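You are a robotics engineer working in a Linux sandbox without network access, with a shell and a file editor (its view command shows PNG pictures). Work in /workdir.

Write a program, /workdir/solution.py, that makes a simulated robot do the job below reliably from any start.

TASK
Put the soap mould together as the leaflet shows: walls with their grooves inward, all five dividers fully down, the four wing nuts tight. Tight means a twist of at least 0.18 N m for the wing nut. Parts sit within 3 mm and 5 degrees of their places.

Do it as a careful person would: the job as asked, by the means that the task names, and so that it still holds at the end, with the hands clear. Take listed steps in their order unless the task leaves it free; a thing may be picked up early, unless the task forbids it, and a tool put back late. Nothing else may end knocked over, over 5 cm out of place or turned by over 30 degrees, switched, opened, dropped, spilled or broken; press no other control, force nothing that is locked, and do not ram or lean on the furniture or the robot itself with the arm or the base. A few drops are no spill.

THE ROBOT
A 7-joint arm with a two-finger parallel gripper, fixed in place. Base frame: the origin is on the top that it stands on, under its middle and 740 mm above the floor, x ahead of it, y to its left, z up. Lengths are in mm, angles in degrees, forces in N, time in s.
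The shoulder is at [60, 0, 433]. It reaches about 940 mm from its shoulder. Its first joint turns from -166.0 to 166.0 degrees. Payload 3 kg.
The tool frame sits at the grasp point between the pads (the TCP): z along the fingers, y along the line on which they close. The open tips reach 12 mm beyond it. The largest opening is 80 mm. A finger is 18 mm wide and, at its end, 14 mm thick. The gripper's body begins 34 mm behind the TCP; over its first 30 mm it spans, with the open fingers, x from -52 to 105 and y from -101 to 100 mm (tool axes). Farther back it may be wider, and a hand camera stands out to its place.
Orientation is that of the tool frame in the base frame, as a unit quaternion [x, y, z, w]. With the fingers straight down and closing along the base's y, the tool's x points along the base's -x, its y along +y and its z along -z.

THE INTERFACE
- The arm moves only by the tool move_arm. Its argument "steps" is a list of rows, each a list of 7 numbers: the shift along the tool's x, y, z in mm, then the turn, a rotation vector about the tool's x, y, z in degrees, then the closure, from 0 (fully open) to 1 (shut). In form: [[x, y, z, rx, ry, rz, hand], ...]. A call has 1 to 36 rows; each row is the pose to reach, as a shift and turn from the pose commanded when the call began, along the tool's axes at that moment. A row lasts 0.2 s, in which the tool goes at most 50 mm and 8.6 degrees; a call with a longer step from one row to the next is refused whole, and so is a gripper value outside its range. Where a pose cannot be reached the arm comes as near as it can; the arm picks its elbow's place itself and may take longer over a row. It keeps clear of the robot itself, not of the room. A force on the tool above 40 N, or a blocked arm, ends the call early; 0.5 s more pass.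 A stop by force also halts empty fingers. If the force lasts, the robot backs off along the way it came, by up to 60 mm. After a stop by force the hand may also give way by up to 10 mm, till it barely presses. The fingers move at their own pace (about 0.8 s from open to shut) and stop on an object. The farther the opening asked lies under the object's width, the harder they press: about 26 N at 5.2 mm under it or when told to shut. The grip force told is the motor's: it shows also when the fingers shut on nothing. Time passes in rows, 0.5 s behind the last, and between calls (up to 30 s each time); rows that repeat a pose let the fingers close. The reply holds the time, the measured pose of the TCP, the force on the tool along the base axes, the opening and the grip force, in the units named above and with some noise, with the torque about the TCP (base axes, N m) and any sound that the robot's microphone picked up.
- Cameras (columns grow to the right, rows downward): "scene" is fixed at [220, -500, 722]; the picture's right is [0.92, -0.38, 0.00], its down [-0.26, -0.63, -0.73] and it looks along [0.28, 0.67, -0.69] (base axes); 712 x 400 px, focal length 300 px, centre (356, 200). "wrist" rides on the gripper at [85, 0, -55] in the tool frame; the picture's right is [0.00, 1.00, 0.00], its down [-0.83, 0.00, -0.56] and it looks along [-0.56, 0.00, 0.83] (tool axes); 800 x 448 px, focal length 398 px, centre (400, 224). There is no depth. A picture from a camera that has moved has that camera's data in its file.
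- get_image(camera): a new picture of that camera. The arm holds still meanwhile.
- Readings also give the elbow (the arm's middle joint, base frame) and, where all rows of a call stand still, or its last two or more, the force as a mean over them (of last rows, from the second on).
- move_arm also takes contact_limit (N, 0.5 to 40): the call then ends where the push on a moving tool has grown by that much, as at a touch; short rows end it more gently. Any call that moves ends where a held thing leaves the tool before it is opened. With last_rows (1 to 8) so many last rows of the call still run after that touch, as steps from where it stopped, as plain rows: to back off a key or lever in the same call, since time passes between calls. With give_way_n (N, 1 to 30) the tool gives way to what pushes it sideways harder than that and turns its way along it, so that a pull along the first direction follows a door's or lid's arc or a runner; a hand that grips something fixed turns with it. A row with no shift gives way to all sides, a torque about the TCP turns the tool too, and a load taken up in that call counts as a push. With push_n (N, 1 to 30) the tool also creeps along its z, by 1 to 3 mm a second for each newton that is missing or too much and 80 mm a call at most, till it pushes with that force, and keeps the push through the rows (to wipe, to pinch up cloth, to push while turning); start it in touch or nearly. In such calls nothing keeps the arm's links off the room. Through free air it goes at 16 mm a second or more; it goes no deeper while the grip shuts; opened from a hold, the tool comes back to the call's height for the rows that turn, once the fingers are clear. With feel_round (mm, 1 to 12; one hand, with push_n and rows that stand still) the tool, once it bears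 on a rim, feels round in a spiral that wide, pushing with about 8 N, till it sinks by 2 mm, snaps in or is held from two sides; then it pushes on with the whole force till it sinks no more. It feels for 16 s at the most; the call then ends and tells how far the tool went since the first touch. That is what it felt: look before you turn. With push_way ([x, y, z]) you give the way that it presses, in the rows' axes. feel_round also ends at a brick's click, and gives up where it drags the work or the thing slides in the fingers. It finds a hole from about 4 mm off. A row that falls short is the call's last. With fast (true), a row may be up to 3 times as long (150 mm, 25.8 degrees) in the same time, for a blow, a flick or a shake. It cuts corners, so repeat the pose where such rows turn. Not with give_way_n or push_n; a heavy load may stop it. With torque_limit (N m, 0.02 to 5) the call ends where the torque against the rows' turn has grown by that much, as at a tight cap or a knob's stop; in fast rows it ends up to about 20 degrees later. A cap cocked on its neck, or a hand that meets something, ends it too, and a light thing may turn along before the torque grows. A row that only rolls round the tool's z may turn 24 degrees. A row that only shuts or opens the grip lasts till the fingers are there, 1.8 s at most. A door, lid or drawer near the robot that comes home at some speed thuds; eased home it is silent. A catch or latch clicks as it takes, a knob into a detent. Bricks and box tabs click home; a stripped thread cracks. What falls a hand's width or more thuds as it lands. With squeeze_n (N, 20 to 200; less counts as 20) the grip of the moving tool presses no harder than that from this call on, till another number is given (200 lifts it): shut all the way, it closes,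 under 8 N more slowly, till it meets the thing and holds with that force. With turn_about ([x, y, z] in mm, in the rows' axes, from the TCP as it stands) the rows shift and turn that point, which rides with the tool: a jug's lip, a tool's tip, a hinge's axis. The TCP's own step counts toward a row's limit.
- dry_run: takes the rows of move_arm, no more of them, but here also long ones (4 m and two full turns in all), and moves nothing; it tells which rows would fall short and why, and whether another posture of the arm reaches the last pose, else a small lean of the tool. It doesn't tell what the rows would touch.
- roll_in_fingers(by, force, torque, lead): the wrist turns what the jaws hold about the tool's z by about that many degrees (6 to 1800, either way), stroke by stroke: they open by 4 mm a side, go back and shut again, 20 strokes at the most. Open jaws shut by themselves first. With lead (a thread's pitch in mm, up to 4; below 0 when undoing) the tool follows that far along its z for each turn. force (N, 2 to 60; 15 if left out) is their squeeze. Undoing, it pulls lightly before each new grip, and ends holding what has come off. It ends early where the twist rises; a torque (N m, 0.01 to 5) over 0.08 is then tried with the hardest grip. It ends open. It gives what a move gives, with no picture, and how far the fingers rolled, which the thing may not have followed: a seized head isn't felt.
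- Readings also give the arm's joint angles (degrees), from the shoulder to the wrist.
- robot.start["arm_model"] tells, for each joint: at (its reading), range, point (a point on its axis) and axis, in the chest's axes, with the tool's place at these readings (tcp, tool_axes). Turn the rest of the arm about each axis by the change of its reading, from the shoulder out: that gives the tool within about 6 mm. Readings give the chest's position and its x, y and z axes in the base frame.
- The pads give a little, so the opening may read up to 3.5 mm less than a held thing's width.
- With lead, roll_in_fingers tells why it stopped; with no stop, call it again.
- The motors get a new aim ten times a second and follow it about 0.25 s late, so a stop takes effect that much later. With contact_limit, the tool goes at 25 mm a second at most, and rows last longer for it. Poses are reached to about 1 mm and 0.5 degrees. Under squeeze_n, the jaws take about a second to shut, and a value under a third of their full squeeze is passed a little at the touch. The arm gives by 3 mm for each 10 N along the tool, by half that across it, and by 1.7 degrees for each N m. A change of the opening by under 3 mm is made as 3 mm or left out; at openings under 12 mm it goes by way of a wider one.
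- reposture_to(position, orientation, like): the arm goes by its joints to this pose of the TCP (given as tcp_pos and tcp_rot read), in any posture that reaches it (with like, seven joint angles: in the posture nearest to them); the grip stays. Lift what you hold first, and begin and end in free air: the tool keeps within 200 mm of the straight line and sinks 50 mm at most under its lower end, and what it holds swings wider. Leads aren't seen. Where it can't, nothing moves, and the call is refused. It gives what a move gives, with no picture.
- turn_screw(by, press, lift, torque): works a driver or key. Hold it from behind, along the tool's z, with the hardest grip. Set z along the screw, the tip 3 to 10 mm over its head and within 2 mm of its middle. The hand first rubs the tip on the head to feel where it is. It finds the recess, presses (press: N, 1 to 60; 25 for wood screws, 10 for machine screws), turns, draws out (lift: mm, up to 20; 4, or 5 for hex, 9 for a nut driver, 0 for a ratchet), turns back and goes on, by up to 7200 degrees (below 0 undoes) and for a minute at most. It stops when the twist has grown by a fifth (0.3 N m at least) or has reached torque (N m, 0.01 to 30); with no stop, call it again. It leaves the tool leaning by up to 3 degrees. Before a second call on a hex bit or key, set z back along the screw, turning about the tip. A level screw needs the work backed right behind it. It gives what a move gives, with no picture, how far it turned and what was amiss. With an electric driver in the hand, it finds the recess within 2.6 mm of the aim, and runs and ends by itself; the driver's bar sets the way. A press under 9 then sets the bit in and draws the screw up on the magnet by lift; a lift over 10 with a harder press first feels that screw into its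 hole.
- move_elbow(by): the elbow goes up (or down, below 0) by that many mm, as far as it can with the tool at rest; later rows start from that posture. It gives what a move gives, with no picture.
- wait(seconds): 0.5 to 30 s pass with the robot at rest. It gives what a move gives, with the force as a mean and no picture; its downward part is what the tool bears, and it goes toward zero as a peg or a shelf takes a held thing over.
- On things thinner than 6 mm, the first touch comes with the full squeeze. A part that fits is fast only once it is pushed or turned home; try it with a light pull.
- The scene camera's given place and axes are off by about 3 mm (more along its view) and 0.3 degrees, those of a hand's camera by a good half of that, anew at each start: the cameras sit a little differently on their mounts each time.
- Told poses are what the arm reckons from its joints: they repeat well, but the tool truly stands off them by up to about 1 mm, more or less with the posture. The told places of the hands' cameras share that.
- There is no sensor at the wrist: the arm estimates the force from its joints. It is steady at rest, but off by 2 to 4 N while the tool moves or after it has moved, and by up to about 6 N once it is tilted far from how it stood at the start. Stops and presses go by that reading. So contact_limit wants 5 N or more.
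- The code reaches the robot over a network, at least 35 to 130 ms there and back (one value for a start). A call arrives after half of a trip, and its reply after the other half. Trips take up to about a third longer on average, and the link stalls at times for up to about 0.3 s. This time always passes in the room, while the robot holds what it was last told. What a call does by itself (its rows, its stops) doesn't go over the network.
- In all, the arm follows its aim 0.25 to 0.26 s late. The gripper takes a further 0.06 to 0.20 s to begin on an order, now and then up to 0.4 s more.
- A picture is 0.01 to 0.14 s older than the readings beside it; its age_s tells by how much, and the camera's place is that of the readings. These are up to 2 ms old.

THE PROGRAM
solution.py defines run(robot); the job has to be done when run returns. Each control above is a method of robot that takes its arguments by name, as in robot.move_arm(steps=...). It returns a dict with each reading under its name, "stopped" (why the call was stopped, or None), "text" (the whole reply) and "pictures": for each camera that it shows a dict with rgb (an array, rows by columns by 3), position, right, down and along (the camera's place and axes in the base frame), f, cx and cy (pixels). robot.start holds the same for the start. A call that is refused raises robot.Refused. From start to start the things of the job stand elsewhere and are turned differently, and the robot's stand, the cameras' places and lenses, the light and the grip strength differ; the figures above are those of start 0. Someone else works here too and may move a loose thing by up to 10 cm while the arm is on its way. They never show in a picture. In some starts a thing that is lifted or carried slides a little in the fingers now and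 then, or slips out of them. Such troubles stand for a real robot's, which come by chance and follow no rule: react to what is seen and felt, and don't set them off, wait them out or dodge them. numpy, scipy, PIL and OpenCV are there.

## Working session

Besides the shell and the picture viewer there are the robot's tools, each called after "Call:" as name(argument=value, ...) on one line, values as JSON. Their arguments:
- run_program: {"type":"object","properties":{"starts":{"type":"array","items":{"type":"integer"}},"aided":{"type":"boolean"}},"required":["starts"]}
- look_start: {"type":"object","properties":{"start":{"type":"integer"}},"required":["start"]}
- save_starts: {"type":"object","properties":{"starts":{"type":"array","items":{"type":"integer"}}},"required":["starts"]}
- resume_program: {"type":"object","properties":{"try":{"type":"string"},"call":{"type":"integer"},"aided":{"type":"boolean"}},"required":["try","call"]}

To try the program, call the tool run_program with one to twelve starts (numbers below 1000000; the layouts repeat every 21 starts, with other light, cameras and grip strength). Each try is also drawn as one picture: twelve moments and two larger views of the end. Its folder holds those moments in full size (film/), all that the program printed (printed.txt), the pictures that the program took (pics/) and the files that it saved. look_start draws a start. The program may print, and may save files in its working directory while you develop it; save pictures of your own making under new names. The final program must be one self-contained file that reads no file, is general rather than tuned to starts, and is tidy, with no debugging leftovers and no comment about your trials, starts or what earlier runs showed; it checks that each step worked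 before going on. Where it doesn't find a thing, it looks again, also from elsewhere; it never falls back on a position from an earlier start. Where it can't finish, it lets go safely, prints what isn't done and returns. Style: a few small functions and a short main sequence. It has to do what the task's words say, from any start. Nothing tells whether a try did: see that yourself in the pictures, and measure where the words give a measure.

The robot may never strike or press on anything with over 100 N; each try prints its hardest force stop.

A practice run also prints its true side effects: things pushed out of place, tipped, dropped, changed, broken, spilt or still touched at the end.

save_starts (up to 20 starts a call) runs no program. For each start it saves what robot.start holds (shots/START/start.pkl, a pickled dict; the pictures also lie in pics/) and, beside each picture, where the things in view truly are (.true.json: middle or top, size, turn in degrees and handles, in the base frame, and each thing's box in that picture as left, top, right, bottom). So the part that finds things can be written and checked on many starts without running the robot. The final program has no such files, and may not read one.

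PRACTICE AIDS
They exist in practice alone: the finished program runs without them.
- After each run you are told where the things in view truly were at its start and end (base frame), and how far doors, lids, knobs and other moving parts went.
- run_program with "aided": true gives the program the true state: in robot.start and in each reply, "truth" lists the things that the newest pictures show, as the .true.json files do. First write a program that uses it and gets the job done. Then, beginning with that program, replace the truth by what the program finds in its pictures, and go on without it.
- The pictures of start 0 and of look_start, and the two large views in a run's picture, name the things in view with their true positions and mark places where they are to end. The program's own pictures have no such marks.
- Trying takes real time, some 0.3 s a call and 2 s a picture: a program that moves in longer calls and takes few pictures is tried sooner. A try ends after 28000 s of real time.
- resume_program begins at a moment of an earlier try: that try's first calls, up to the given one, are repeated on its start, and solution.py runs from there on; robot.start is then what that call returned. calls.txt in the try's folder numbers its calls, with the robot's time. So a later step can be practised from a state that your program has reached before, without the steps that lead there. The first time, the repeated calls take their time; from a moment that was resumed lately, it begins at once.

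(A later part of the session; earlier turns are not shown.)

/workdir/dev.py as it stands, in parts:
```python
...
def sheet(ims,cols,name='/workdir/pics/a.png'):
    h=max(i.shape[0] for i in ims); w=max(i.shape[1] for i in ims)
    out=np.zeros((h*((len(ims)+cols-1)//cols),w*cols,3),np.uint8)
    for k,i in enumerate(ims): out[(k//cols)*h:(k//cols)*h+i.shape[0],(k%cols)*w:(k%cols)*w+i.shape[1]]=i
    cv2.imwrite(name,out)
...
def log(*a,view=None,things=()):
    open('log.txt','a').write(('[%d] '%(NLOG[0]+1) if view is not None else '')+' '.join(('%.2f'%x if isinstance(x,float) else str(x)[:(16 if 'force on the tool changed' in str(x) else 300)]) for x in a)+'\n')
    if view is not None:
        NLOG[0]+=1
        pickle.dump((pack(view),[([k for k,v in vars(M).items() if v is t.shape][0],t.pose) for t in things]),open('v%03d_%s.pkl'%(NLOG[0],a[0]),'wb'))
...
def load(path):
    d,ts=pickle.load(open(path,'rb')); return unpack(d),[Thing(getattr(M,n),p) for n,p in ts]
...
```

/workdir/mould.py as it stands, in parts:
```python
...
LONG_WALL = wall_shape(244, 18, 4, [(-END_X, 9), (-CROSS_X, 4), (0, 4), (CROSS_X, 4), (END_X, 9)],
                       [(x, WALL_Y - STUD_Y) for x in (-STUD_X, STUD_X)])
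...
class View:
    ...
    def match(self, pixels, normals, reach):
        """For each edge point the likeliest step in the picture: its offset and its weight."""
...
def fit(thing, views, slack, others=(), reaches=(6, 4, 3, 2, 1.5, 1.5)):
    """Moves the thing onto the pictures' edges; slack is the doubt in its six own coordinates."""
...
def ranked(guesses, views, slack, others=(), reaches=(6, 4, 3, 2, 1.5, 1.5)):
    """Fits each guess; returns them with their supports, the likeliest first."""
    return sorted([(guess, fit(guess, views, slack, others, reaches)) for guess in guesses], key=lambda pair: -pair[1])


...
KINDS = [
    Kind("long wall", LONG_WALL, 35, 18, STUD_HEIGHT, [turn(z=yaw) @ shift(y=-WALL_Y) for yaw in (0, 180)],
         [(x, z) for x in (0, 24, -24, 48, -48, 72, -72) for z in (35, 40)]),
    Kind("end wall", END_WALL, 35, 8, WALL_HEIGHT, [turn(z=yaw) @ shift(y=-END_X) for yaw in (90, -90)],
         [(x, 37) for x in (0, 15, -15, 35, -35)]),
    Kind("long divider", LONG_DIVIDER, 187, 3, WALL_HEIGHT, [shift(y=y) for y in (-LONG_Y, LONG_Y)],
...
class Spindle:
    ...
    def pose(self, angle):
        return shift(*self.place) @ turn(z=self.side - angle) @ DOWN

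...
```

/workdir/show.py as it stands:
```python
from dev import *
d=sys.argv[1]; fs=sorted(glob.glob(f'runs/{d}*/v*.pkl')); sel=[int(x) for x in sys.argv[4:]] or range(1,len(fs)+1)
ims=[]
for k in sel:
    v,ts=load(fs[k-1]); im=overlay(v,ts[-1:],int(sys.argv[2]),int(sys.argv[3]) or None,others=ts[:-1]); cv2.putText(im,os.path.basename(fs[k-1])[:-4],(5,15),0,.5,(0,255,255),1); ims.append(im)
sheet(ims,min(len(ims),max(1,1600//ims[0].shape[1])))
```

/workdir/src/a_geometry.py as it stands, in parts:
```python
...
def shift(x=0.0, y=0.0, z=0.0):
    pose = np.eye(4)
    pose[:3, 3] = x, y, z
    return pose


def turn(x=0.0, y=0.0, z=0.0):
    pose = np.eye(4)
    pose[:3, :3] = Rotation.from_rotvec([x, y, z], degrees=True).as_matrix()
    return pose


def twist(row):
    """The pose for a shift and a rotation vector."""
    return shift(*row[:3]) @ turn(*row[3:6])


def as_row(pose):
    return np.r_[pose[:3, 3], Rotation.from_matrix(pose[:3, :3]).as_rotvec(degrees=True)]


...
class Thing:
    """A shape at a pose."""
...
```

```bash
cd /workdir; grep -n -B22 -A2 "does not go in" runs/035_start26/log.txt | cut -c1-200; grep -n -B22 -A2 "does not go on" runs/035_start24/log.txt | cut -c1-200; grep -h "^down" runs/035_start*/log.txt | awk '{print $2}' | sort -n | uniq -c
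```

```text
55-[19] held 0.67 [-0.06 -0.04 -0.07 -0.03 -0.16  0.06]
56-[20] mould 0.71 [ 1.63  1.69  0.22  0.   -0.01  0.  ]
57-down 3 stopped in row 2 [ 0.68 -0.49 -0.12 -0.1  -0.11 -0.02] [-0.3 -1.7  1.2]
58-[21] seated 0.74 [ 0.81  0.42  0.23 -0.05  0.36  0.01] 1.00
59-[22] pregrasp long wall 0.64 [ 0.73  0.13 -0.4   0.1  -0.1  -0.07]
60-closed 18.00 30.40 [-0.3  0.3  0.6] [ 0.16 -0.21  0.21 -0.12 -0.04 -0.  ]
61-[23] held 0.57 [-6.24  0.06  0.8  -0.    0.44 -0.07]
62-[24] held 0.75 [-0.24  0.02 -0.06  0.01 -0.34  0.05]
63-[25] mould 0.70 [ 1.24  0.71  0.55  0.05  0.03 -0.03]
64-down 3 stopped in row 1 [ -5.8    0.26 -58.55   0.11  -0.01   0.04] [ 0.1  0.7 -1. ]
65-[26] held 0.75 [-0.02 -0.01 -0.21 -0.02 -0.22  0.  ]
66-[27] mould 0.70 [ 0.08  0.07 -0.36  0.04  0.02  0.01]
67-down 3 stopped in row 1 [ -5.41   0.32 -58.91  -0.18  -0.09   0.06] [ 0.7  0.1 -0.7]
68-[28] held 0.74 [-0.08 -0.   -0.18 -0.01 -0.02  0.01]
69-[29] mould 0.72 [-0.07 -0.31  0.48  0.04  0.02 -0.07]
70-down 0 stopped in row 1 [ -6.78  -0.16 -58.53   0.23   0.14  -0.02] [ 0.6 -0.6 -1.3]
71-[30] held 0.74 [-0.13 -0.    0.02 -0.   -0.21  0.01]
72-[31] mould 0.69 [ 0.2   0.23  0.01  0.03  0.01 -0.03]
73-down 4 stopped in row 1 [ -5.6   -0.09 -58.09   0.31  -0.07  -0.04] [ 0.8 -1.3 -2.3]
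74-[32] held 0.74 [-0.29  0.01 -0.68 -0.02 -0.08 -0.03]
75-[33] mould 0.73 [-0.32 -0.16 -0.3   0.03  0.    0.02]
76-down 3 stopped in row 1 [ -6.2   -0.01 -58.09  -0.08   0.2   -0.02] [-0.5 -0.2 -2.1]
77:TROUBLE place the long wall does not go in 541.50 [556.8  17.2 125.3] 18.00
78-STILL HELD
79-follow 0.57 [549.8  -55.34  27.12   0.1    0.16   0.04]
154-[84] nut on 0.69 [-0.85 -0.43  5.9  -0.12 -0.4  92.43]
155-twists [0.31 0.44 0.35 0.28 0.51 0.47 0.59] 12.00
156-tight 11
157-[85] nut on 0.56 [-0.56 -0.22 -0.04  0.32 -0.1  29.58]
158-[86] nut 0.62 (array([0.24, 0.09, 0.28]), np.float64(0.5284582531276221), np.float64(-0.008973076939119364))
159-[87] again 0.62 [ 0.05 -0.95  1.3   0.3  -0.23  0.28]
160-pinched 30.70 28.50
161-[88] held nut 0.67 [ 0.6   0.84 -1.01  0.65 -0.2  -0.19]
162-[89] mould 0.54 [ 0.3   0.79 -0.46 -0.02  0.12  0.04]
163-stud 3 stopped in row 4 [ 0.5   0.43  1.43  0.11 -0.12 -0.06] [-1.8 -1.8 -0.2]
164-[90] held nut 0.67 [-0.04  0.04 -0.03 -0.06  0.19  0.19]
165-[91] mould 0.54 [ 0.18 -0.2   0.16  0.01  0.09  0.01]
166-stud 0 stopped in row 5 [ 0.35  0.03  0.73 -0.11 -0.07  0.02] [-0.4 -1.4  1.9]
167-[92] held nut 0.66 [-0.   -0.02  0.06  0.24  0.05  0.1 ]
168-[93] mould 0.56 [-0.13 -0.02  0.01  0.02  0.04  0.03]
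169-stud 2 stopped in row 5 [-0.03 -0.09  0.56  0.25  0.15  0.1 ] [-0.6 -1.2  1. ]
170-[94] held nut 0.66 [-0.    0.04 -0.02 -0.03  0.02 -0.07]
171-[95] mould 0.56 [-0.04  0.05  0.12 -0.01  0.05 -0.  ]
172-stud 1 stopped in row 5 [-0.21 -0.2   0.5  -0.19 -0.03 -0.25] [-2.6 -1.5  0.9]
173-[96] held nut 0.66 [-0.    0.06 -0.01  0.15  0.02 -0.02]
174-[97] mould 0.56 [-0.24  0.05  0.13  0.02  0.02 -0.01]
175-stud 0 stopped in row 4 [ 0.2  -0.07  0.88  0.16  0.    0.02] [-1.6 -2.2  0.5]
176:TROUBLE fasten a wing nut does not go on its stud 1231.80 [ 522.1 -348.5  102.1] 30.60
177-STILL HELD
178-follow 0.59 [ 494.28 -216.04   28.32    0.04    0.01  -44.82]
     13 0
     21 1
     22 2
     13 3
      7 4
      6 5
      3 6
      4 7
      3 8
      1 9
      2 10
```

```bash
cd /workdir; sed -n 108,125p runs/035_start25/log.txt | cut -c1-200; python show.py 035_start26 2 0 24 25 26 27
```

```text
[37] held 0.82 [ 0.28 -0.13 -0.88 -0.22  0.04  0.19]
[38] held 0.85 [ 0.01 -0.01 -0.11  0.12 -0.05 -0.  ]
[39] mould 0.64 [ 0.96 -1.37 -0.19  0.03 -0.17  0.01]
down 1 stopped in row 2 [-0.04 -0.48 -0.44  0.03  0.14 -0.15] [-1.6  1.8  0.4]
[40] seated 0.80 [ 0.06  0.08  1.09  0.05 -0.01  0.07] 1.10
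[41] pregrasp long divider 0.79 [ 0.34  0.24  0.17 -0.04 -0.02  0.07]
closed 3.00 30.10 [-0.8  3.4  2.6] [-0.19 -0.   -0.39 -0.02 -0.06 -0.17]
[42] held 0.65 [ 0.37  0.03 -0.19 -0.75  0.1   0.11]
[43] held 0.59 [ 2.91  0.14  2.51  0.54  5.89 -0.52]
[44] mould 0.66 [ 0.1   0.61  0.19 -0.    0.04 -0.  ]
[45] held 0.59 [ 0.18 -0.01  0.28  0.01  0.49 -0.  ]
[46] mould 0.67 [-0.09  0.04 -0.15  0.01  0.01 -0.01]
down 2 stopped in row 2 [ -1.19  -0.07 -19.21  -0.01  -0.24   0.03] [0.2 0.2 0.5]
[47] held 0.63 [ -1.41  -0.02  -2.55  -0.05 -10.02   0.11]
[48] mould 0.64 [-0.79 -0.28  0.03 -0.   -0.04 -0.02]
[49] held 0.65 [ 0.38 -0.    0.54  0.02  1.17 -0.03]
[50] mould 0.65 [-0.1  -0.01 -0.08 -0.02  0.02  0.01]
down 0 stopped in row 2 [  1.46   0.33 -20.87  -0.09  -0.21   0.02] [-0.3  2.  -0.8]
```

View /workdir/pics/a.png

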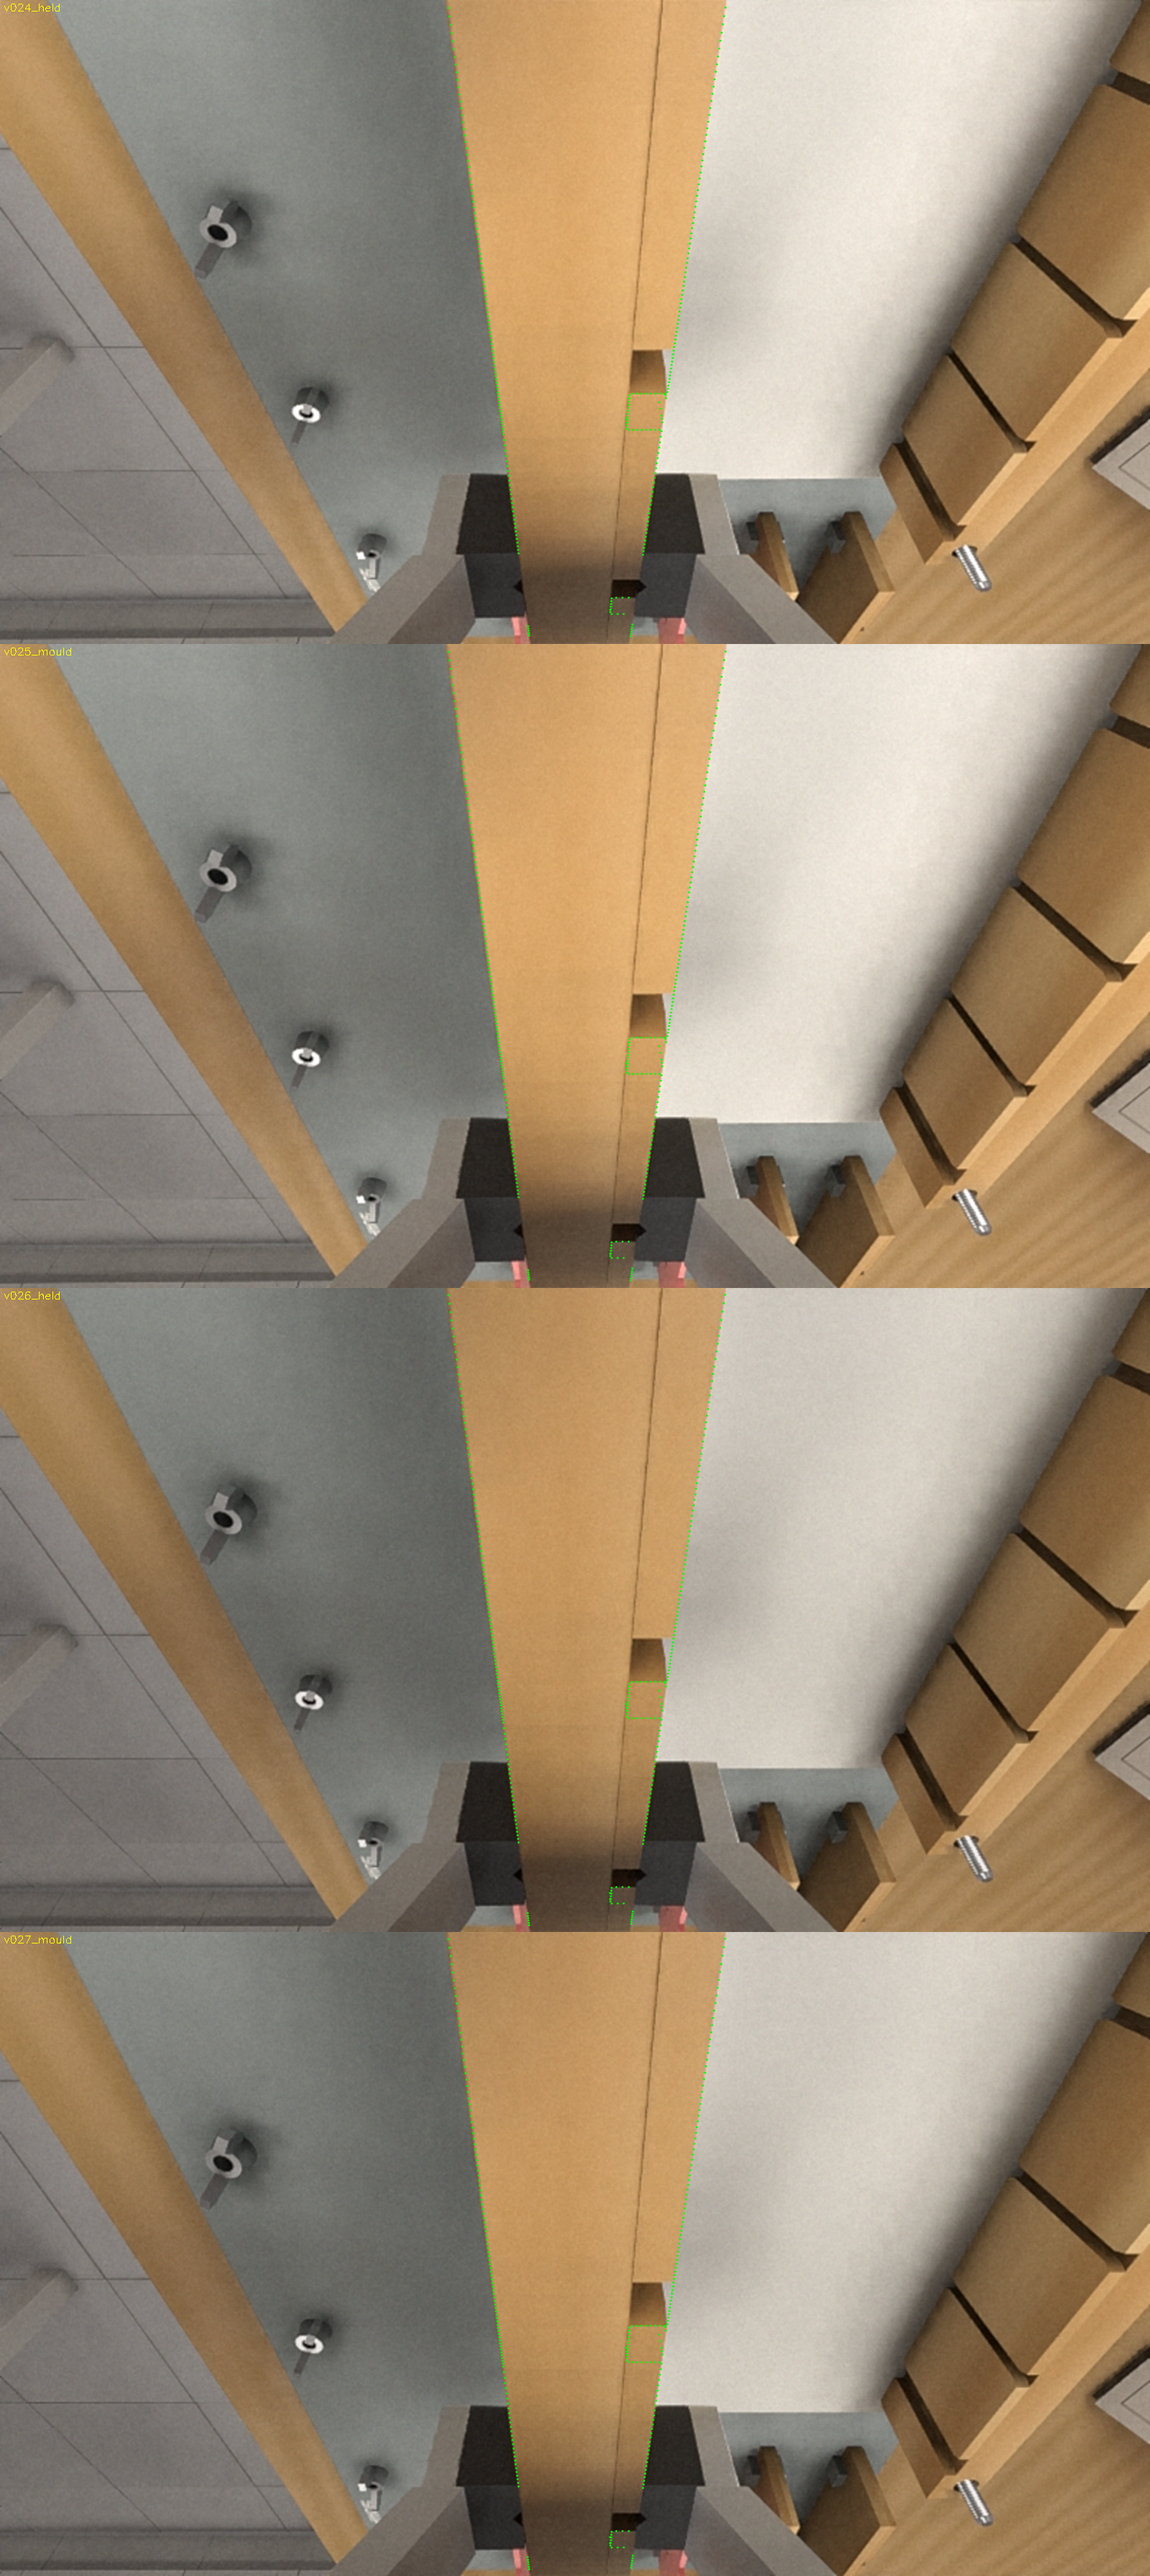

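```bash
cd /workdir; python show.py 035_start25 1 0 43 45 47 49; cat > t30.py <<'E'
from dev import *
for run,n in (('035_start26',23),('035_start26',24),('035_start25',43),('035_start25',45),('035_start25',49)):
    v,ts=load(glob.glob(f'runs/{run}/v{n:03d}_*.pkl')[0]); p=ts[-1]
    print(run,n)
    for x in np.arange(-9,9.1,1.5):
        g=Thing(p.shape,p.pose@shift(x))
        s=fit(g,[v],(1,.5,3,.3,3,.5),reaches=(5,3,2,2))
        print('  ',x,round(s,3),as_row(inv(p.pose)@g.pose))
E
python t30.py
```

```text
035_start26 23
   -9.0 0.516 [-8.66  0.01  0.14  0.06 -0.27 -0.06]
   -7.5 0.567 [-6.    0.03  0.22  0.09 -0.33 -0.07]
   -6.0 0.561 [-5.92  0.03  0.2   0.1  -0.29 -0.06]
   -4.5 0.531 [-4.85  0.04 -0.1   0.06  0.07 -0.01]
   -3.0 0.519 [-2.86  0.01  0.19  0.06 -0.26 -0.05]
   -1.5 0.517 [-1.64 -0.01  0.11  0.02 -0.19 -0.05]
   0.0 0.556 [ 0.27 -0.01  0.21  0.02 -0.28 -0.05]
   1.5 0.54 [ 1.02 -0.02  0.06 -0.01 -0.1  -0.03]
   3.0 0.54 [ 2.56 -0.02  0.19  0.01 -0.24 -0.05]
   4.5 0.537 [ 4.48 -0.03  0.23  0.01 -0.28 -0.05]
   6.0 0.523 [ 6.19 -0.01  0.2   0.02 -0.23 -0.04]
   7.5 0.512 [ 7.53 -0.    0.25  0.03 -0.28 -0.04]
   9.0 0.491 [ 8.96 -0.    0.14  0.   -0.15 -0.01]
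035_start26 24
   -9.0 0.717 [-8.89  0.03 -0.08  0.06  0.06 -0.01]
   -7.5 0.775 [-6.27  0.06  0.02  0.12 -0.04 -0.03]
   -6.0 0.776 [-6.11  0.06 -0.01  0.12 -0.01 -0.02]
   -4.5 0.744 [-5.62  0.04 -0.16  0.09  0.13 -0.02]
   -3.0 0.715 [-3.09  0.01 -0.07  0.04  0.06 -0.01]
   -1.5 0.714 [-1.    0.02  0.03  0.03 -0.03  0.  ]
   0.0 0.752 [-0.   -0.01  0.   -0.01 -0.    0.  ]
   1.5 0.739 [ 0.55 -0.02 -0.09 -0.03  0.07  0.  ]
   3.0 0.738 [ 2.11 -0.01 -0.02 -0.01  0.01 -0.  ]
   4.5 0.742 [ 3.98 -0.01 -0.01 -0.01  0.   -0.  ]
   6.0 0.722 [ 5.82 -0.01 -0.06 -0.02  0.04  0.  ]
   7.5 0.698 [ 7.24  0.03  0.05  0.05 -0.05  0.  ]
   9.0 0.667 [ 8.52  0.03 -0.03  0.03  0.01  0.01]
035_start25 43
   -9.0 0.522 [-8.2  -0.    3.72 -0.01  2.68 -0.  ]
   -7.5 0.536 [-7.02 -0.    1.14  0.02  0.64  0.02]
   -6.0 0.539 [-5.35 -0.01  3.11  0.02  2.19  0.02]
   -4.5 0.537 [-4.84 -0.01  2.96  0.03  2.02  0.03]
   -3.0 0.551 [-2.19 -0.    1.44  0.02  0.88  0.02]
   -1.5 0.588 [-0.44  0.02  1.15 -0.02  0.77 -0.01]
   0.0 0.587 [-0.15  0.02  1.42 -0.03  0.87 -0.02]
   1.5 0.596 [ 2.26  0.   -0.5  -0.01 -0.75  0.01]
   3.0 0.561 [ 3.72 -0.02  0.25 -0.09 -0.6   0.01]
   4.5 0.553 [ 5.14 -0.03 -0.89 -0.05 -1.14  0.01]
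   6.0 0.555 [ 6.77 -0.03 -0.97 -0.05 -1.17  0.01]
   7.5 0.561 [ 7.8  -0.03 -1.06 -0.04 -1.19  0.01]
   9.0 0.549 [ 9.5  -0.02 -1.02 -0.04 -0.95 -0.01]
035_start25 45
   -9.0 0.533 [-8.55 -0.02  4.08 -0.04  3.21 -0.02]
   -7.5 0.55 [-7.52 -0.03  0.71 -0.02  0.58  0.01]
   -6.0 0.533 [-5.77 -0.02  3.48 -0.02  2.71  0.01]
   -4.5 0.528 [-5.32 -0.03  2.6  -0.    1.97  0.02]
   -3.0 0.535 [-2.92 -0.01  2.14 -0.01  1.67  0.  ]
   -1.5 0.585 [-0.94  0.03  1.81 -0.04  1.57 -0.05]
   0.0 0.586 [-0.66  0.03  1.91 -0.05  1.49 -0.05]
   1.5 0.579 [ 1.82  0.   -0.2  -0.03 -0.24 -0.01]
   3.0 0.552 [ 3.05 -0.01  0.61 -0.1   0.07 -0.03]
   4.5 0.531 [ 4.54 -0.02 -0.59 -0.06 -0.61 -0.01]
   6.0 0.534 [ 6.23 -0.04 -0.5  -0.08 -0.46 -0.01]
   7.5 0.538 [ 7.24 -0.04 -0.72 -0.07 -0.62 -0.01]
   9.0 0.524 [ 8.96 -0.02 -0.66 -0.06 -0.36 -0.04]
035_start25 49
   -9.0 0.554 [-8.24 -0.07  1.99 -0.07  1.12  0.02]
   -7.5 0.572 [-6.33 -0.07  0.17 -0.05 -0.37  0.04]
   -6.0 0.571 [-5.72 -0.07 -0.54 -0.03 -0.92  0.05]
   -4.5 0.564 [-3.28 -0.06  0.61 -0.03  0.    0.04]
   -3.0 0.569 [-2.16 -0.06  0.38 -0.03 -0.26  0.04]
   -1.5 0.618 [-0.42 -0.03  0.02 -0.01 -0.34  0.03]
   0.0 0.65 [ 0.42 -0.01 -0.01 -0.01 -0.31  0.02]
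   1.5 0.625 [ 2.02 -0.02 -1.21  0.01 -0.99  0.03]
   3.0 0.589 [ 4.   -0.06 -1.37 -0.03 -1.6   0.06]
   4.5 0.59 [ 5.17 -0.08 -1.57 -0.04 -1.97  0.07]
   6.0 0.569 [ 7.85 -0.1  -1.89 -0.04 -2.23  0.1 ]
   7.5 0.571 [ 8.6  -0.1  -1.6  -0.04 -2.04  0.1 ]
   9.0 0.569 [10.6  -0.11 -1.4  -0.05 -1.87  0.1 ]
```

View /workdir/pics/a.png

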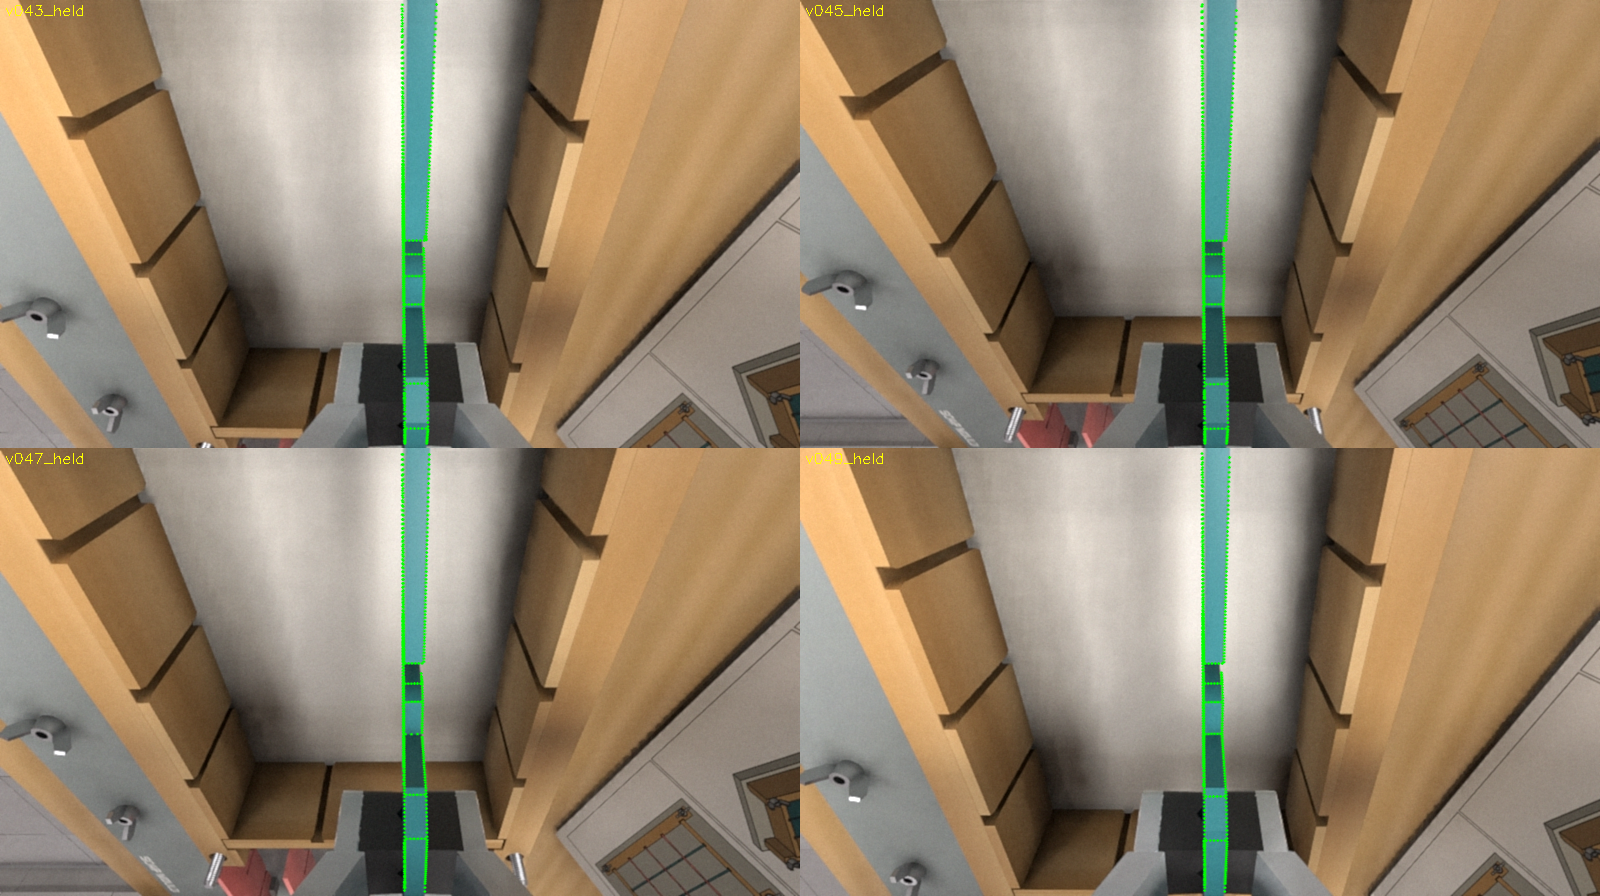

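```bash
cd /workdir; cat > t31.py <<'E'
import re,glob,numpy as np
np.set_printoptions(precision=1,suppress=True,linewidth=170)
import sys
for f in sorted(glob.glob(f'runs/{sys.argv[1]}_start*/log.txt')):
    cur=None; out=[]
    for l in open(f):
        m=re.match(r'\[(\d+)\] pregrasp (\w+ \w+)',l)
        if m: cur=[m.group(2),[],False]; out.append(cur)
        m=re.match(r'\[(\d+)\] held ([\d.]+) \[(.*)\]',l)
        if m and cur:
            r=np.array(m.group(3).split(),float); cur[1].append(f'[{m.group(1)}] {m.group(2)} x{r[0]:.1f} z{r[2]:.1f} p{r[4]:.1f}')
            if abs(r[[0,2,4]]).max()>1.5: cur[2]=True
        m=re.match(r'down \d+ .*?\[(.*?)\]',l)
        if m and cur:
            r=np.array(m.group(1).split(),float); cur[1].append(f'DOWN{r[2]:.0f}')
            if r[2]<-4: cur[2]=True
    print(f.split('/')[1],len(out))
    for c in out:
        if c[2]: print('   ',c[0],' | '.join(c[1])[:260])
E
python t31.py 035
```

```text
035_start21 9
    long wall [18] 0.76 x-0.1 z-0.3 p0.2 | [19] 0.71 x-0.1 z-0.1 p-0.1 | DOWN-58 | [21] 0.70 x0.1 z-0.1 p-0.1 | DOWN-0
    long wall [25] 0.68 x1.6 z0.9 p-0.4 | [26] 0.80 x-0.3 z0.2 p-0.2 | DOWN0
035_start22 0
035_start24 9
    long wall [20] 0.77 x0.0 z-1.0 p0.2 | [21] 0.71 x-0.1 z-0.1 p-0.2 | DOWN-57 | [23] 0.73 x0.1 z-0.2 p-0.4 | DOWN-57 | [25] 0.67 x0.1 z-0.1 p0.3 | DOWN-58 | [27] 0.69 x0.3 z0.6 p-0.1 | DOWN-57 | [29] 0.76 x0.0 z-0.0 p-0.3 | DOWN-1
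    long wall [33] 0.68 x-0.2 z-0.1 p-0.0 | [34] 0.79 x-0.3 z0.3 p-0.3 | DOWN-56 | [36] 0.78 x-0.1 z-0.1 p-0.3 | DOWN0
    long divider [50] 0.75 x-0.5 z0.3 p0.7 | [51] 0.74 x-0.6 z1.0 p2.4 | DOWN1
    long divider [55] 0.81 x1.5 z-1.2 p-0.3 | [56] 0.80 x0.2 z0.6 p0.8 | DOWN0
035_start25 10
    long divider [42] 0.65 x0.4 z-0.2 p0.1 | [43] 0.59 x2.9 z2.5 p5.9 | [45] 0.59 x0.2 z0.3 p0.5 | DOWN-19 | [47] 0.63 x-1.4 z-2.5 p-10.0 | [49] 0.65 x0.4 z0.5 p1.2 | DOWN-21 | [51] 0.62 x-0.2 z0.5 p-6.8 | [53] 0.64 x-0.2 z-0.8 p-1.5 | DOWN-20 | [55] 0.63 x1.0 z-1.6 p-11.0 | [
    cross divider [72] 0.63 x-5.9 z5.5 p8.6 | [73] 0.62 x6.3 z-4.6 p-7.3 | [75] 0.65 x-0.3 z-0.0 p-1.1 | DOWN0
035_start26 10
    long wall [23] 0.57 x-6.2 z0.8 p0.4 | [24] 0.75 x-0.2 z-0.1 p-0.3 | DOWN-59 | [26] 0.75 x-0.0 z-0.2 p-0.2 | DOWN-59 | [28] 0.74 x-0.1 z-0.2 p-0.0 | DOWN-59 | [30] 0.74 x-0.1 z0.0 p-0.2 | DOWN-58 | [32] 0.74 x-0.3 z-0.7 p-0.1 | DOWN-58
035_start28 9
    long wall [37] 0.61 x-0.1 z0.2 p-0.2 | [38] 0.73 x-0.5 z0.9 p-2.5 | DOWN1
    cross divider [67] 0.77 x0.1 z7.3 p1.7 | [68] 0.79 x0.0 z-0.4 p-1.7 | DOWN-0
035_start29 0
035_start30 0
035_start31 9
    long wall [18] 0.77 x0.2 z-0.8 p0.0 | [19] 0.76 x-0.0 z0.0 p0.1 | DOWN-57 | [21] 0.75 x0.1 z-0.0 p-0.2 | DOWN0
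035_start33 10
    long wall [22] 0.70 x0.1 z-0.0 p0.0 | [23] 0.74 x0.0 z-0.2 p-0.1 | DOWN-58 | [25] 0.74 x0.0 z-0.1 p-0.3 | DOWN-57 | [27] 0.75 x0.1 z-0.1 p-0.2 | DOWN-0
035_start35 10
    long wall [33] 0.66 x0.4 z-0.3 p-0.1 | [34] 0.69 x0.3 z5.2 p-0.0 | DOWN-58 | [36] 0.68 x0.1 z-0.2 p-0.4 | DOWN-0
    long wall [40] 0.49 x-0.0 z0.0 p0.1 | [41] 0.66 x-0.2 z0.5 p2.5 | DOWN-56 | [43] 0.65 x-0.0 z-0.0 p0.0 | DOWN1
    long divider [58] 0.74 x2.1 z0.5 p2.4 | [59] 0.70 x-1.1 z-0.5 p-0.9 | DOWN-21 | [61] 0.72 x-6.8 z-1.7 p-10.5 | [63] 0.75 x0.8 z-1.8 p-2.4 | DOWN-24 | [65] 0.68 x8.4 z-0.8 p13.2 | [67] 0.66 x-0.9 z1.4 p1.3 | DOWN-1
```

```bash
cd /workdir; for s in 21 24 25 26 28 31 33 35; do echo == $s; awk '/pregrasp/{f=($0~/long wall/)} f&&/^down|seated| mould /' runs/035_start$s/log.txt | sed 's/stopped in row .//' | cut -c1-100 | head -16; done
```

```text
== 21
[20] mould 0.72 [ 0.17 -0.16  0.   -0.    0.    0.02]
down 0  [ -0.09  -0.24 -58.11   0.01  -0.15   0.02] [-0.7  1.6 -1.6]
[22] mould 0.72 [ 0.12 -0.07 -0.   -0.   -0.    0.04]
down 4  [ 0.53 -0.19 -0.47  0.11  0.01  0.07] [-0.8  0.6  1.1]
[23] seated 0.74 [ 0.02  0.29  0.34 -0.05 -0.04 -0.01] 0.43
[27] mould 0.75 [ 1.56  1.08  0.09  0.03  0.02 -0.03]
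down 5  [-0.13  0.08  0.16 -0.32  0.18  0.09] [0.2 0.9 3. ]
[28] seated 0.76 [ 0.42 -0.08 -0.55  0.1  -0.21 -0.08] -0.11
== 24
[22] mould 0.71 [ 1.4   0.91  0.16  0.01 -0.01  0.09]
down 1  [  0.98  -0.4  -57.4    0.05   0.04   0.03] [-2.2  0.6 -0.1]
[24] mould 0.71 [-0.17 -0.08 -0.03  0.    0.   -0.01]
down 2  [  0.93  -0.13 -57.39   0.03   0.02   0.01] [-1.2  0.  -1.2]
[26] mould 0.71 [ 0.26 -0.03 -0.1  -0.   -0.    0.1 ]
down 6  [  0.07   0.24 -57.69  -0.09   0.16   0.15] [-2.1 -0.8 -2. ]
[28] mould 0.71 [ 0.61  0.41  0.09  0.   -0.    0.15]
down 3  [  0.92  -0.87 -56.97   0.1   -0.06   0.13] [-1.4  0.  -0.6]
[30] mould 0.71 [ 0.05  0.03 -0.03 -0.    0.    0.02]
down 3 None [ 0.93 -0.29 -0.93  0.22  0.31  0.14] [-9.7  3.9 11.7]
[31] seated 0.71 [ 0.43  0.3  -0.3  -0.03 -0.1  -0.06] -0.09
[35] mould 0.73 [ 1.1   0.77  0.05  0.04  0.01 -0.14]
down 4  [ 11.79   0.22 -55.51   0.02   0.02   0.24] [-1.8 -0.6  1.9]
[37] mould 0.73 [-0.53  0.09 -0.53  0.03 -0.01  0.04]
down 7  [-0.32  0.8   0.18  0.11  0.12 -0.02] [-2.2  0.7  3.7]
[38] seated 0.76 [ 0.46 -0.08 -0.11  0.03 -0.29 -0.02] 0.51
== 25
[24] mould 0.66 [-1.66  1.91  0.21  0.03  0.    0.12]
down 1  [ 0.9   1.21 -0.39  0.02  0.3   0.21] [ 1.4  1.8 -0.8]
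[25] seated 0.71 [-0.21  0.31 -0.18 -0.16 -0.03 -0.02] -0.12
[29] mould 0.70 [-0.92  0.19 -0.73  0.03  0.07 -0.17]
down 3 None [ 0.95  0.33 -0.75 -0.05 -0.14  0.04] [-1.2 -0.7  4.6]
[30] seated 0.72 [-0.57 -0.19  0.09 -0.02 -0.11 -0.01] 0.32
== 26
[20] mould 0.71 [ 1.63  1.69  0.22  0.   -0.01  0.  ]
down 3  [ 0.68 -0.49 -0.12 -0.1  -0.11 -0.02] [-0.3 -1.7  1.2]
[21] seated 0.74 [ 0.81  0.42  0.23 -0.05  0.36  0.01] 1.00
[25] mould 0.70 [ 1.24  0.71  0.55  0.05  0.03 -0.03]
down 3  [ -5.8    0.26 -58.55   0.11  -0.01   0.04] [ 0.1  0.7 -1. ]
[27] mould 0.70 [ 0.08  0.07 -0.36  0.04  0.02  0.01]
down 3  [ -5.41   0.32 -58.91  -0.18  -0.09   0.06] [ 0.7  0.1 -0.7]
[29] mould 0.72 [-0.07 -0.31  0.48  0.04  0.02 -0.07]
down 0  [ -6.78  -0.16 -58.53   0.23   0.14  -0.02] [ 0.6 -0.6 -1.3]
[31] mould 0.69 [ 0.2   0.23  0.01  0.03  0.01 -0.03]
down 4  [ -5.6   -0.09 -58.09   0.31  -0.07  -0.04] [ 0.8 -1.3 -2.3]
[33] mould 0.73 [-0.32 -0.16 -0.3   0.03  0.    0.02]
down 3  [ -6.2   -0.01 -58.09  -0.08   0.2   -0.02] [-0.5 -0.2 -2.1]
[37] mould 0.71 [ 0.36  0.74  0.19  0.03 -0.   -0.08]
down 8  [-0.04  0.53 -0.17  0.19  0.19 -0.1 ] [-1.7 -0.5  3.9]
[38] seated 0.71 [ 0.23 -0.07 -0.27  0.11 -0.19  0.07] 0.13
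== 28
[34] mould 0.87 [ 0.54  0.79  0.1   0.   -0.   -0.03]
down 3  [-0.06  0.18 -0.19  0.18 -0.15  0.01] [-1.6 -3.2  0.1]
[35] seated 0.75 [ 0.48  0.24 -0.15 -0.06 -0.17 -0.1 ] 0.21
[39] mould 0.71 [1.41 0.41 0.17 0.04 0.02 0.09]
down 5  [-0.42 -0.07  0.53 -0.3   0.07 -0.01] [-5.  -6.1  7.8]
[40] seated 0.72 [ 0.11 -0.02 -0.66  0.08 -0.22 -0.1 ] -0.19
== 31
[20] mould 0.72 [ 0.89  0.8   0.12 -0.   -0.    0.04]
down 4  [  0.06  -0.46 -57.24   0.28   0.12  -0.02] [-2.   0.6 -1.3]
[22] mould 0.73 [-0.02 -0.   -0.01  0.    0.   -0.04]
down 0  [-0.04 -0.47  0.44 -0.21  0.18 -0.06] [-2.8 -0.5 -0.9]
[23] seated 0.75 [ 0.5   0.17 -0.04  0.08  0.   -0.03] -0.04
[27] mould 0.75 [ 1.27  0.43 -0.16  0.03  0.02 -0.07]
down 10  [-0.36  0.11  0.23 -0.01  0.09 -0.11] [-1.8 -0.5  0.4]
[28] seated 0.75 [ 0.66 -0.3  -0.57  0.2  -0.17  0.02] -0.21
== 33
[24] mould 0.72 [ 1.79  0.97  0.19 -0.01 -0.    0.02]
down 0  [ -0.19  -0.85 -58.4   -0.05   0.27   0.18] [ 1.1  1.5 -2.3]
[26] mould 0.72 [ 0.22  0.23 -0.   -0.   -0.    0.01]
down 1  [  0.96  -1.36 -56.89  -0.04  -0.04   0.07] [ 0.1  1.4 -2. ]
[28] mould 0.74 [-0.14  0.02 -0.05 -0.   -0.   -0.02]
down 7 None [ 0.41 -0.49 -0.5  -0.19 -0.21  0.05] [-6.3 -1.2  9.8]
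[29] seated 0.75 [ 0.26  0.36 -0.32 -0.05  0.   -0.04] -0.32
[33] mould 0.65 [-0.18  1.    0.05  0.02  0.02  0.13]
down 0  [ 0.26  0.8   0.76 -0.31  0.3  -0.01] [-0.3 -1.   1.4]
[34] seated 0.72 [-0.14 -0.03 -0.67  0.24 -0.23 -0.17] -0.17
== 35
[35] mould 0.68 [ 0.78  1.14  0.12 -0.   -0.    0.03]
down 0  [  0.59  -1.03 -57.72   0.06   0.06   0.12] [-2.7 -0.4 -1.4]
[37] mould 0.67 [-0.21 -0.28 -0.11 -0.01 -0.    0.01]
down 3  [ 0.21 -0.16 -0.32 -0.19 -0.34  0.11] [-3.2 -3.3  0. ]
[38] seated 0.68 [ 0.48  0.43 -0.3  -0.04 -0.   -0.01] -0.29
[42] mould 0.69 [ 1.58  0.9   0.02  0.04 -0.   -0.05]
down 7  [ -2.83   0.55 -56.36  -0.1   -0.07   0.04] [-2.3 -1.3 -1.9]
[44] mould 0.67 [-0.12  0.04  0.15  0.03 -0.01  0.03]
down 8 None [-0.14  0.26  0.64  0.08  0.05 -0.06] [-4.1 -2.8  6.6]
[45] seated 0.67 [ 0.29 -0.31  0.22 -0.04 -0.18  0.09] 0.61
```

```bash
cd /workdir; cat > t32.py <<'E'
from dev import *
import re
def cases(run):
    for d in sorted(glob.glob(f'runs/{run}_start*')):
        grip=None; failed=False
        for l in open(d+'/log.txt'):
            if 'pregrasp' in l: grip=None; failed=False
            m=re.match(r'down \d+ .*?\[(.*?)\]',l)
            if m: failed=True
            m=re.match(r'\[(\d+)\] held ([\d.]+) \[(.*)\]',l)
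            if m:
                v,ts=load(glob.glob(f'{d}/v{int(m.group(1)):03d}_*.pkl')[0]); p=ts[-1]
                if grip is None: grip=inv(p.pose)@v.tool@twist(np.array(m.group(3).split(),float))
                yield d[-2:],int(m.group(1)),v,p,grip,failed
if __name__=='__main__':
  for s,n,v,p,grip,failed in cases('035'):
    if failed and p.shape is LONG_WALL: continue
    t0=time.time()
    a=Thing(p.shape,v.tool@inv(grip)); sa=fit(a,[v],(.5,.5,.5,.3,.3,.5),reaches=(5,4,3,2,2))
    gs=[Thing(p.shape,v.tool@shift(x,0,z)@turn(y=pp)@inv(grip)) for x,z,pp in itertools.product((0,-3,3),(0,4,8),(0,-3,3,-8,8))]
    b,sb=ranked(gs,[v],(2,.5,2,.3,2,.5),reaches=(8,5,3,2,2))[0]
    r=lambda t: as_row(inv(v.tool)@t.pose@grip)[[0,2,4]].round(1)
    name=[k.name for k in KINDS if k.shape is p.shape][0]
    print(s,n,name[0]+name.split()[1][0],'F' if failed else '-','%.2f'%sa,r(a),'%.3f'%(sb-sa),r(b),flush=True)
E
time python t32.py > o1.txt; for k in lw ew ld cd; do echo $k $(grep " $k - " o1.txt | wc -l); grep " $k " o1.txt | sed 's/\[ */[/g' | awk '{split($0,a,"]"); split(a[2],b," "); print b[1], $0}' | sort -rn | head -9 | cut -d' ' -f2-; done
```

```text
lw 34
28 38 lw - 0.48 [-0.6  2.4 -0.4] 0.284 [0.1  0.7 -3.2]
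35 41 lw - 0.47 [0.  -0.   1.6] 0.192 [-0.2  0.5  2.6]
35 34 lw - 0.56 [-1.9  4.1 -0.6] 0.137 [0.7  4.9 -0.1]
21 25 lw - 0.63 [0.2  0.8 -0.3] 0.060 [1.6  0.9 -0.4]
21 26 lw - 0.75 [0.3  1.1 -0.4] 0.050 [1.4  1.  -0.7]
33 22 lw - 0.70 [0.1 -0.1  0. ] 0.025 [0.3 -0.4 -0.4]
28 37 lw - 0.60 [0.   0.2 -0.2] 0.017 [0.3 -0.1 -0.5]
31 25 lw - 0.77 [0.4 0.2 0.2] 0.015 [1.  0.1 0. ]
33 32 lw - 0.73 [-0.6 -1.  -0.5] 0.014 [-0.8 -0.8 -0.3]
ew 32
35 52 ew - 0.78 [1.2 -0.5 -0.3] 0.014 [1.2 -0.7 -0.4]
33 41 ew - 0.82 [0.6 -1.1 -0.3] 0.013 [0.7 -1.3 -0.5]
31 35 ew - 0.80 [0.4 -0.9  0.2] 0.007 [0.4 -0.9  0.2]
35 47 ew - 0.78 [0.5 -1.  -0.2] 0.006 [0.5 -1.1 -0.3]
33 42 ew - 0.86 [0.6 -1.1 -0.3] 0.006 [0.6 -1.1 -0.3]
31 36 ew - 0.81 [0.4 -0.9  0.2] 0.006 [0.4 -0.9  0.2]
24 46 ew - 0.81 [0.1 -0.9  0.1] 0.006 [0.3 -0.9  0.2]
24 45 ew - 0.79 [0.1 -0.8  0.3] 0.006 [0.1 -0.7  0.5]
35 53 ew - 0.83 [1.1 -0.4 -0.3] 0.005 [1.1 -0.5 -0.4]
ld 35
25 53 ld F 0.41 [-0.5  0.7 -0. ] 0.227 [1.1   1.6 -10.2]
35 61 ld F 0.61 [-0.9  1.2  0. ] 0.211 [0.8  -0.9 -10.3]
35 63 ld F 0.62 [-0.8  1.2  0. ] 0.208 [0.8  -1.  -10.4]
25 51 ld F 0.42 [-0.7  0.6  0.1] 0.205 [1.    1.4 -10.7]
35 65 ld F 0.56 [2.1 -2.4  0.4] 0.149 [1.6 -1.1  4.3]
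35 67 ld F 0.54 [2.1 -2.5  0.4] 0.121 [1.3 -0.9  4.2]
25 55 ld F 0.49 [0.1 -0.1  0. ] 0.111 [3.6   3.9 -12.4]
25 47 ld F 0.53 [-0.5  1.1 -0.4] 0.110 [1.7  0.4 -3.4]
25 49 ld F 0.55 [-0.4  1.1 -0.3] 0.106 [1.9  1.4 -2.2]
cd 49
28 68 cd - 0.54 [-0.1  0.3 -0.2] 0.258 [0.1 7.1 1.2]
28 67 cd - 0.55 [-0.3  0.4 -0.1] 0.256 [0.  7.1 1.1]
25 80 cd - 0.64 [0.1 -0.1 -0. ] 0.067 [4.2 -1.3  4.2]
25 85 cd - 0.64 [0.4  0.5 -0. ] 0.064 [3.5 -1.7 -0.4]
25 73 cd - 0.62 [-0.5 -0.1  0.2] 0.044 [0.2 -2.7 -0.3]
35 81 cd - 0.72 [0.4 -0.2  0. ] 0.042 [0.7 -2.6 -0.3]
35 86 cd - 0.74 [-0.1  0.1  0.1] 0.025 [0.1 -1.6  0.1]
33 68 cd - 0.78 [-0.3  0.4  0. ] 0.021 [-0.2 -1.   0. ]
33 63 cd - 0.77 [-0.1  0.3 -0. ] 0.021 [0.8 -0.6 -1.5]
real	4m6.374s
user	4m3.048s
sys	0m0.456s
```

```bash
cd /workdir; grep " ld - " o1.txt | sed 's/\[ */[/g' | awk '{split($0,a,"]"); split(a[2],b," "); print b[1], $0}' | sort -rn | head -12 | cut -d' ' -f2-; python - <<'E'
import re,numpy as np
for k in ('lw','ew','ld','cd'):
    R=[]
    for l in open('/workdir/o1.txt'):
        if f' {k} - ' in l:
            m=re.match(r'.*? - ([\d.]+) \[(.*?)\] (\S+)',l)
            if float(m.group(3))<0.09: R.append([float(m.group(1)),*map(float,m.group(2).split())])
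    R=np.array(R); print(k,R.mean(0).round(2),R.std(0).round(2),R[:,0].min())
E
```

```text
35 58 ld - 0.69 [0.8 -0.6  0.2] 0.065 [2.6 0.2 2.4]
25 45 ld - 0.52 [0.2 -0.1  0.2] 0.061 [3.4 1.8 5.8]
25 43 ld - 0.53 [0.2 -0.1  0.2] 0.061 [3.3 1.8 5.7]
35 71 ld - 0.64 [0.5 -1.3  0.3] 0.055 [2.3 -1.8  1. ]
35 72 ld - 0.68 [1.7 -2.1  0.2] 0.050 [3.5 -2.   1.6]
35 59 ld - 0.66 [0.4 -0.6  0.2] 0.043 [1.1 0.  1.7]
25 63 ld - 0.56 [-0.4  0.3  0.1] 0.024 [0.1 5.9 7.2]
21 46 ld - 0.74 [0.3 -0.3  0. ] 0.016 [1.  1.4 2.5]
24 56 ld - 0.79 [1.4 -0.9 -0.1] 0.009 [1.7 -0.6  0.4]
25 42 ld - 0.64 [0.3 -0.2  0. ] 0.007 [0.5 0.3 0.7]
33 47 ld - 0.72 [0.5 -0.4  0. ] 0.006 [1.1 1.2 2.3]
25 68 ld - 0.52 [0.7 -0.3 -0. ] 0.006 [0.9 -0.7 -0.1]
lw [ 0.71 -0.07 -0.18 -0.1 ] [0.07 0.37 0.56 0.2 ] 0.49
ew [ 0.83  0.26 -0.49 -0.01] [0.03 0.38 0.51 0.18] 0.78
ld [ 0.71  0.39 -0.38  0.03] [0.09 0.46 0.44 0.11] 0.52
cd [ 0.76  0.02 -0.19  0.01] [0.06 0.31 0.36 0.11] 0.61
```

```bash
cd /workdir; python - <<'E'
from dev import *
fs=sorted(glob.glob('runs/035_start21/v*pregrasp.pkl'))
a=load(fs[5])[0]; b=load(fs[8])[0]; c=load(fs[3])[0]; d=load(fs[4])[0]
sheet([x.rgb.astype(np.uint8)[...,::-1] for x in (c,d,a,b)],2)
E
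```

```text
(no output)
```

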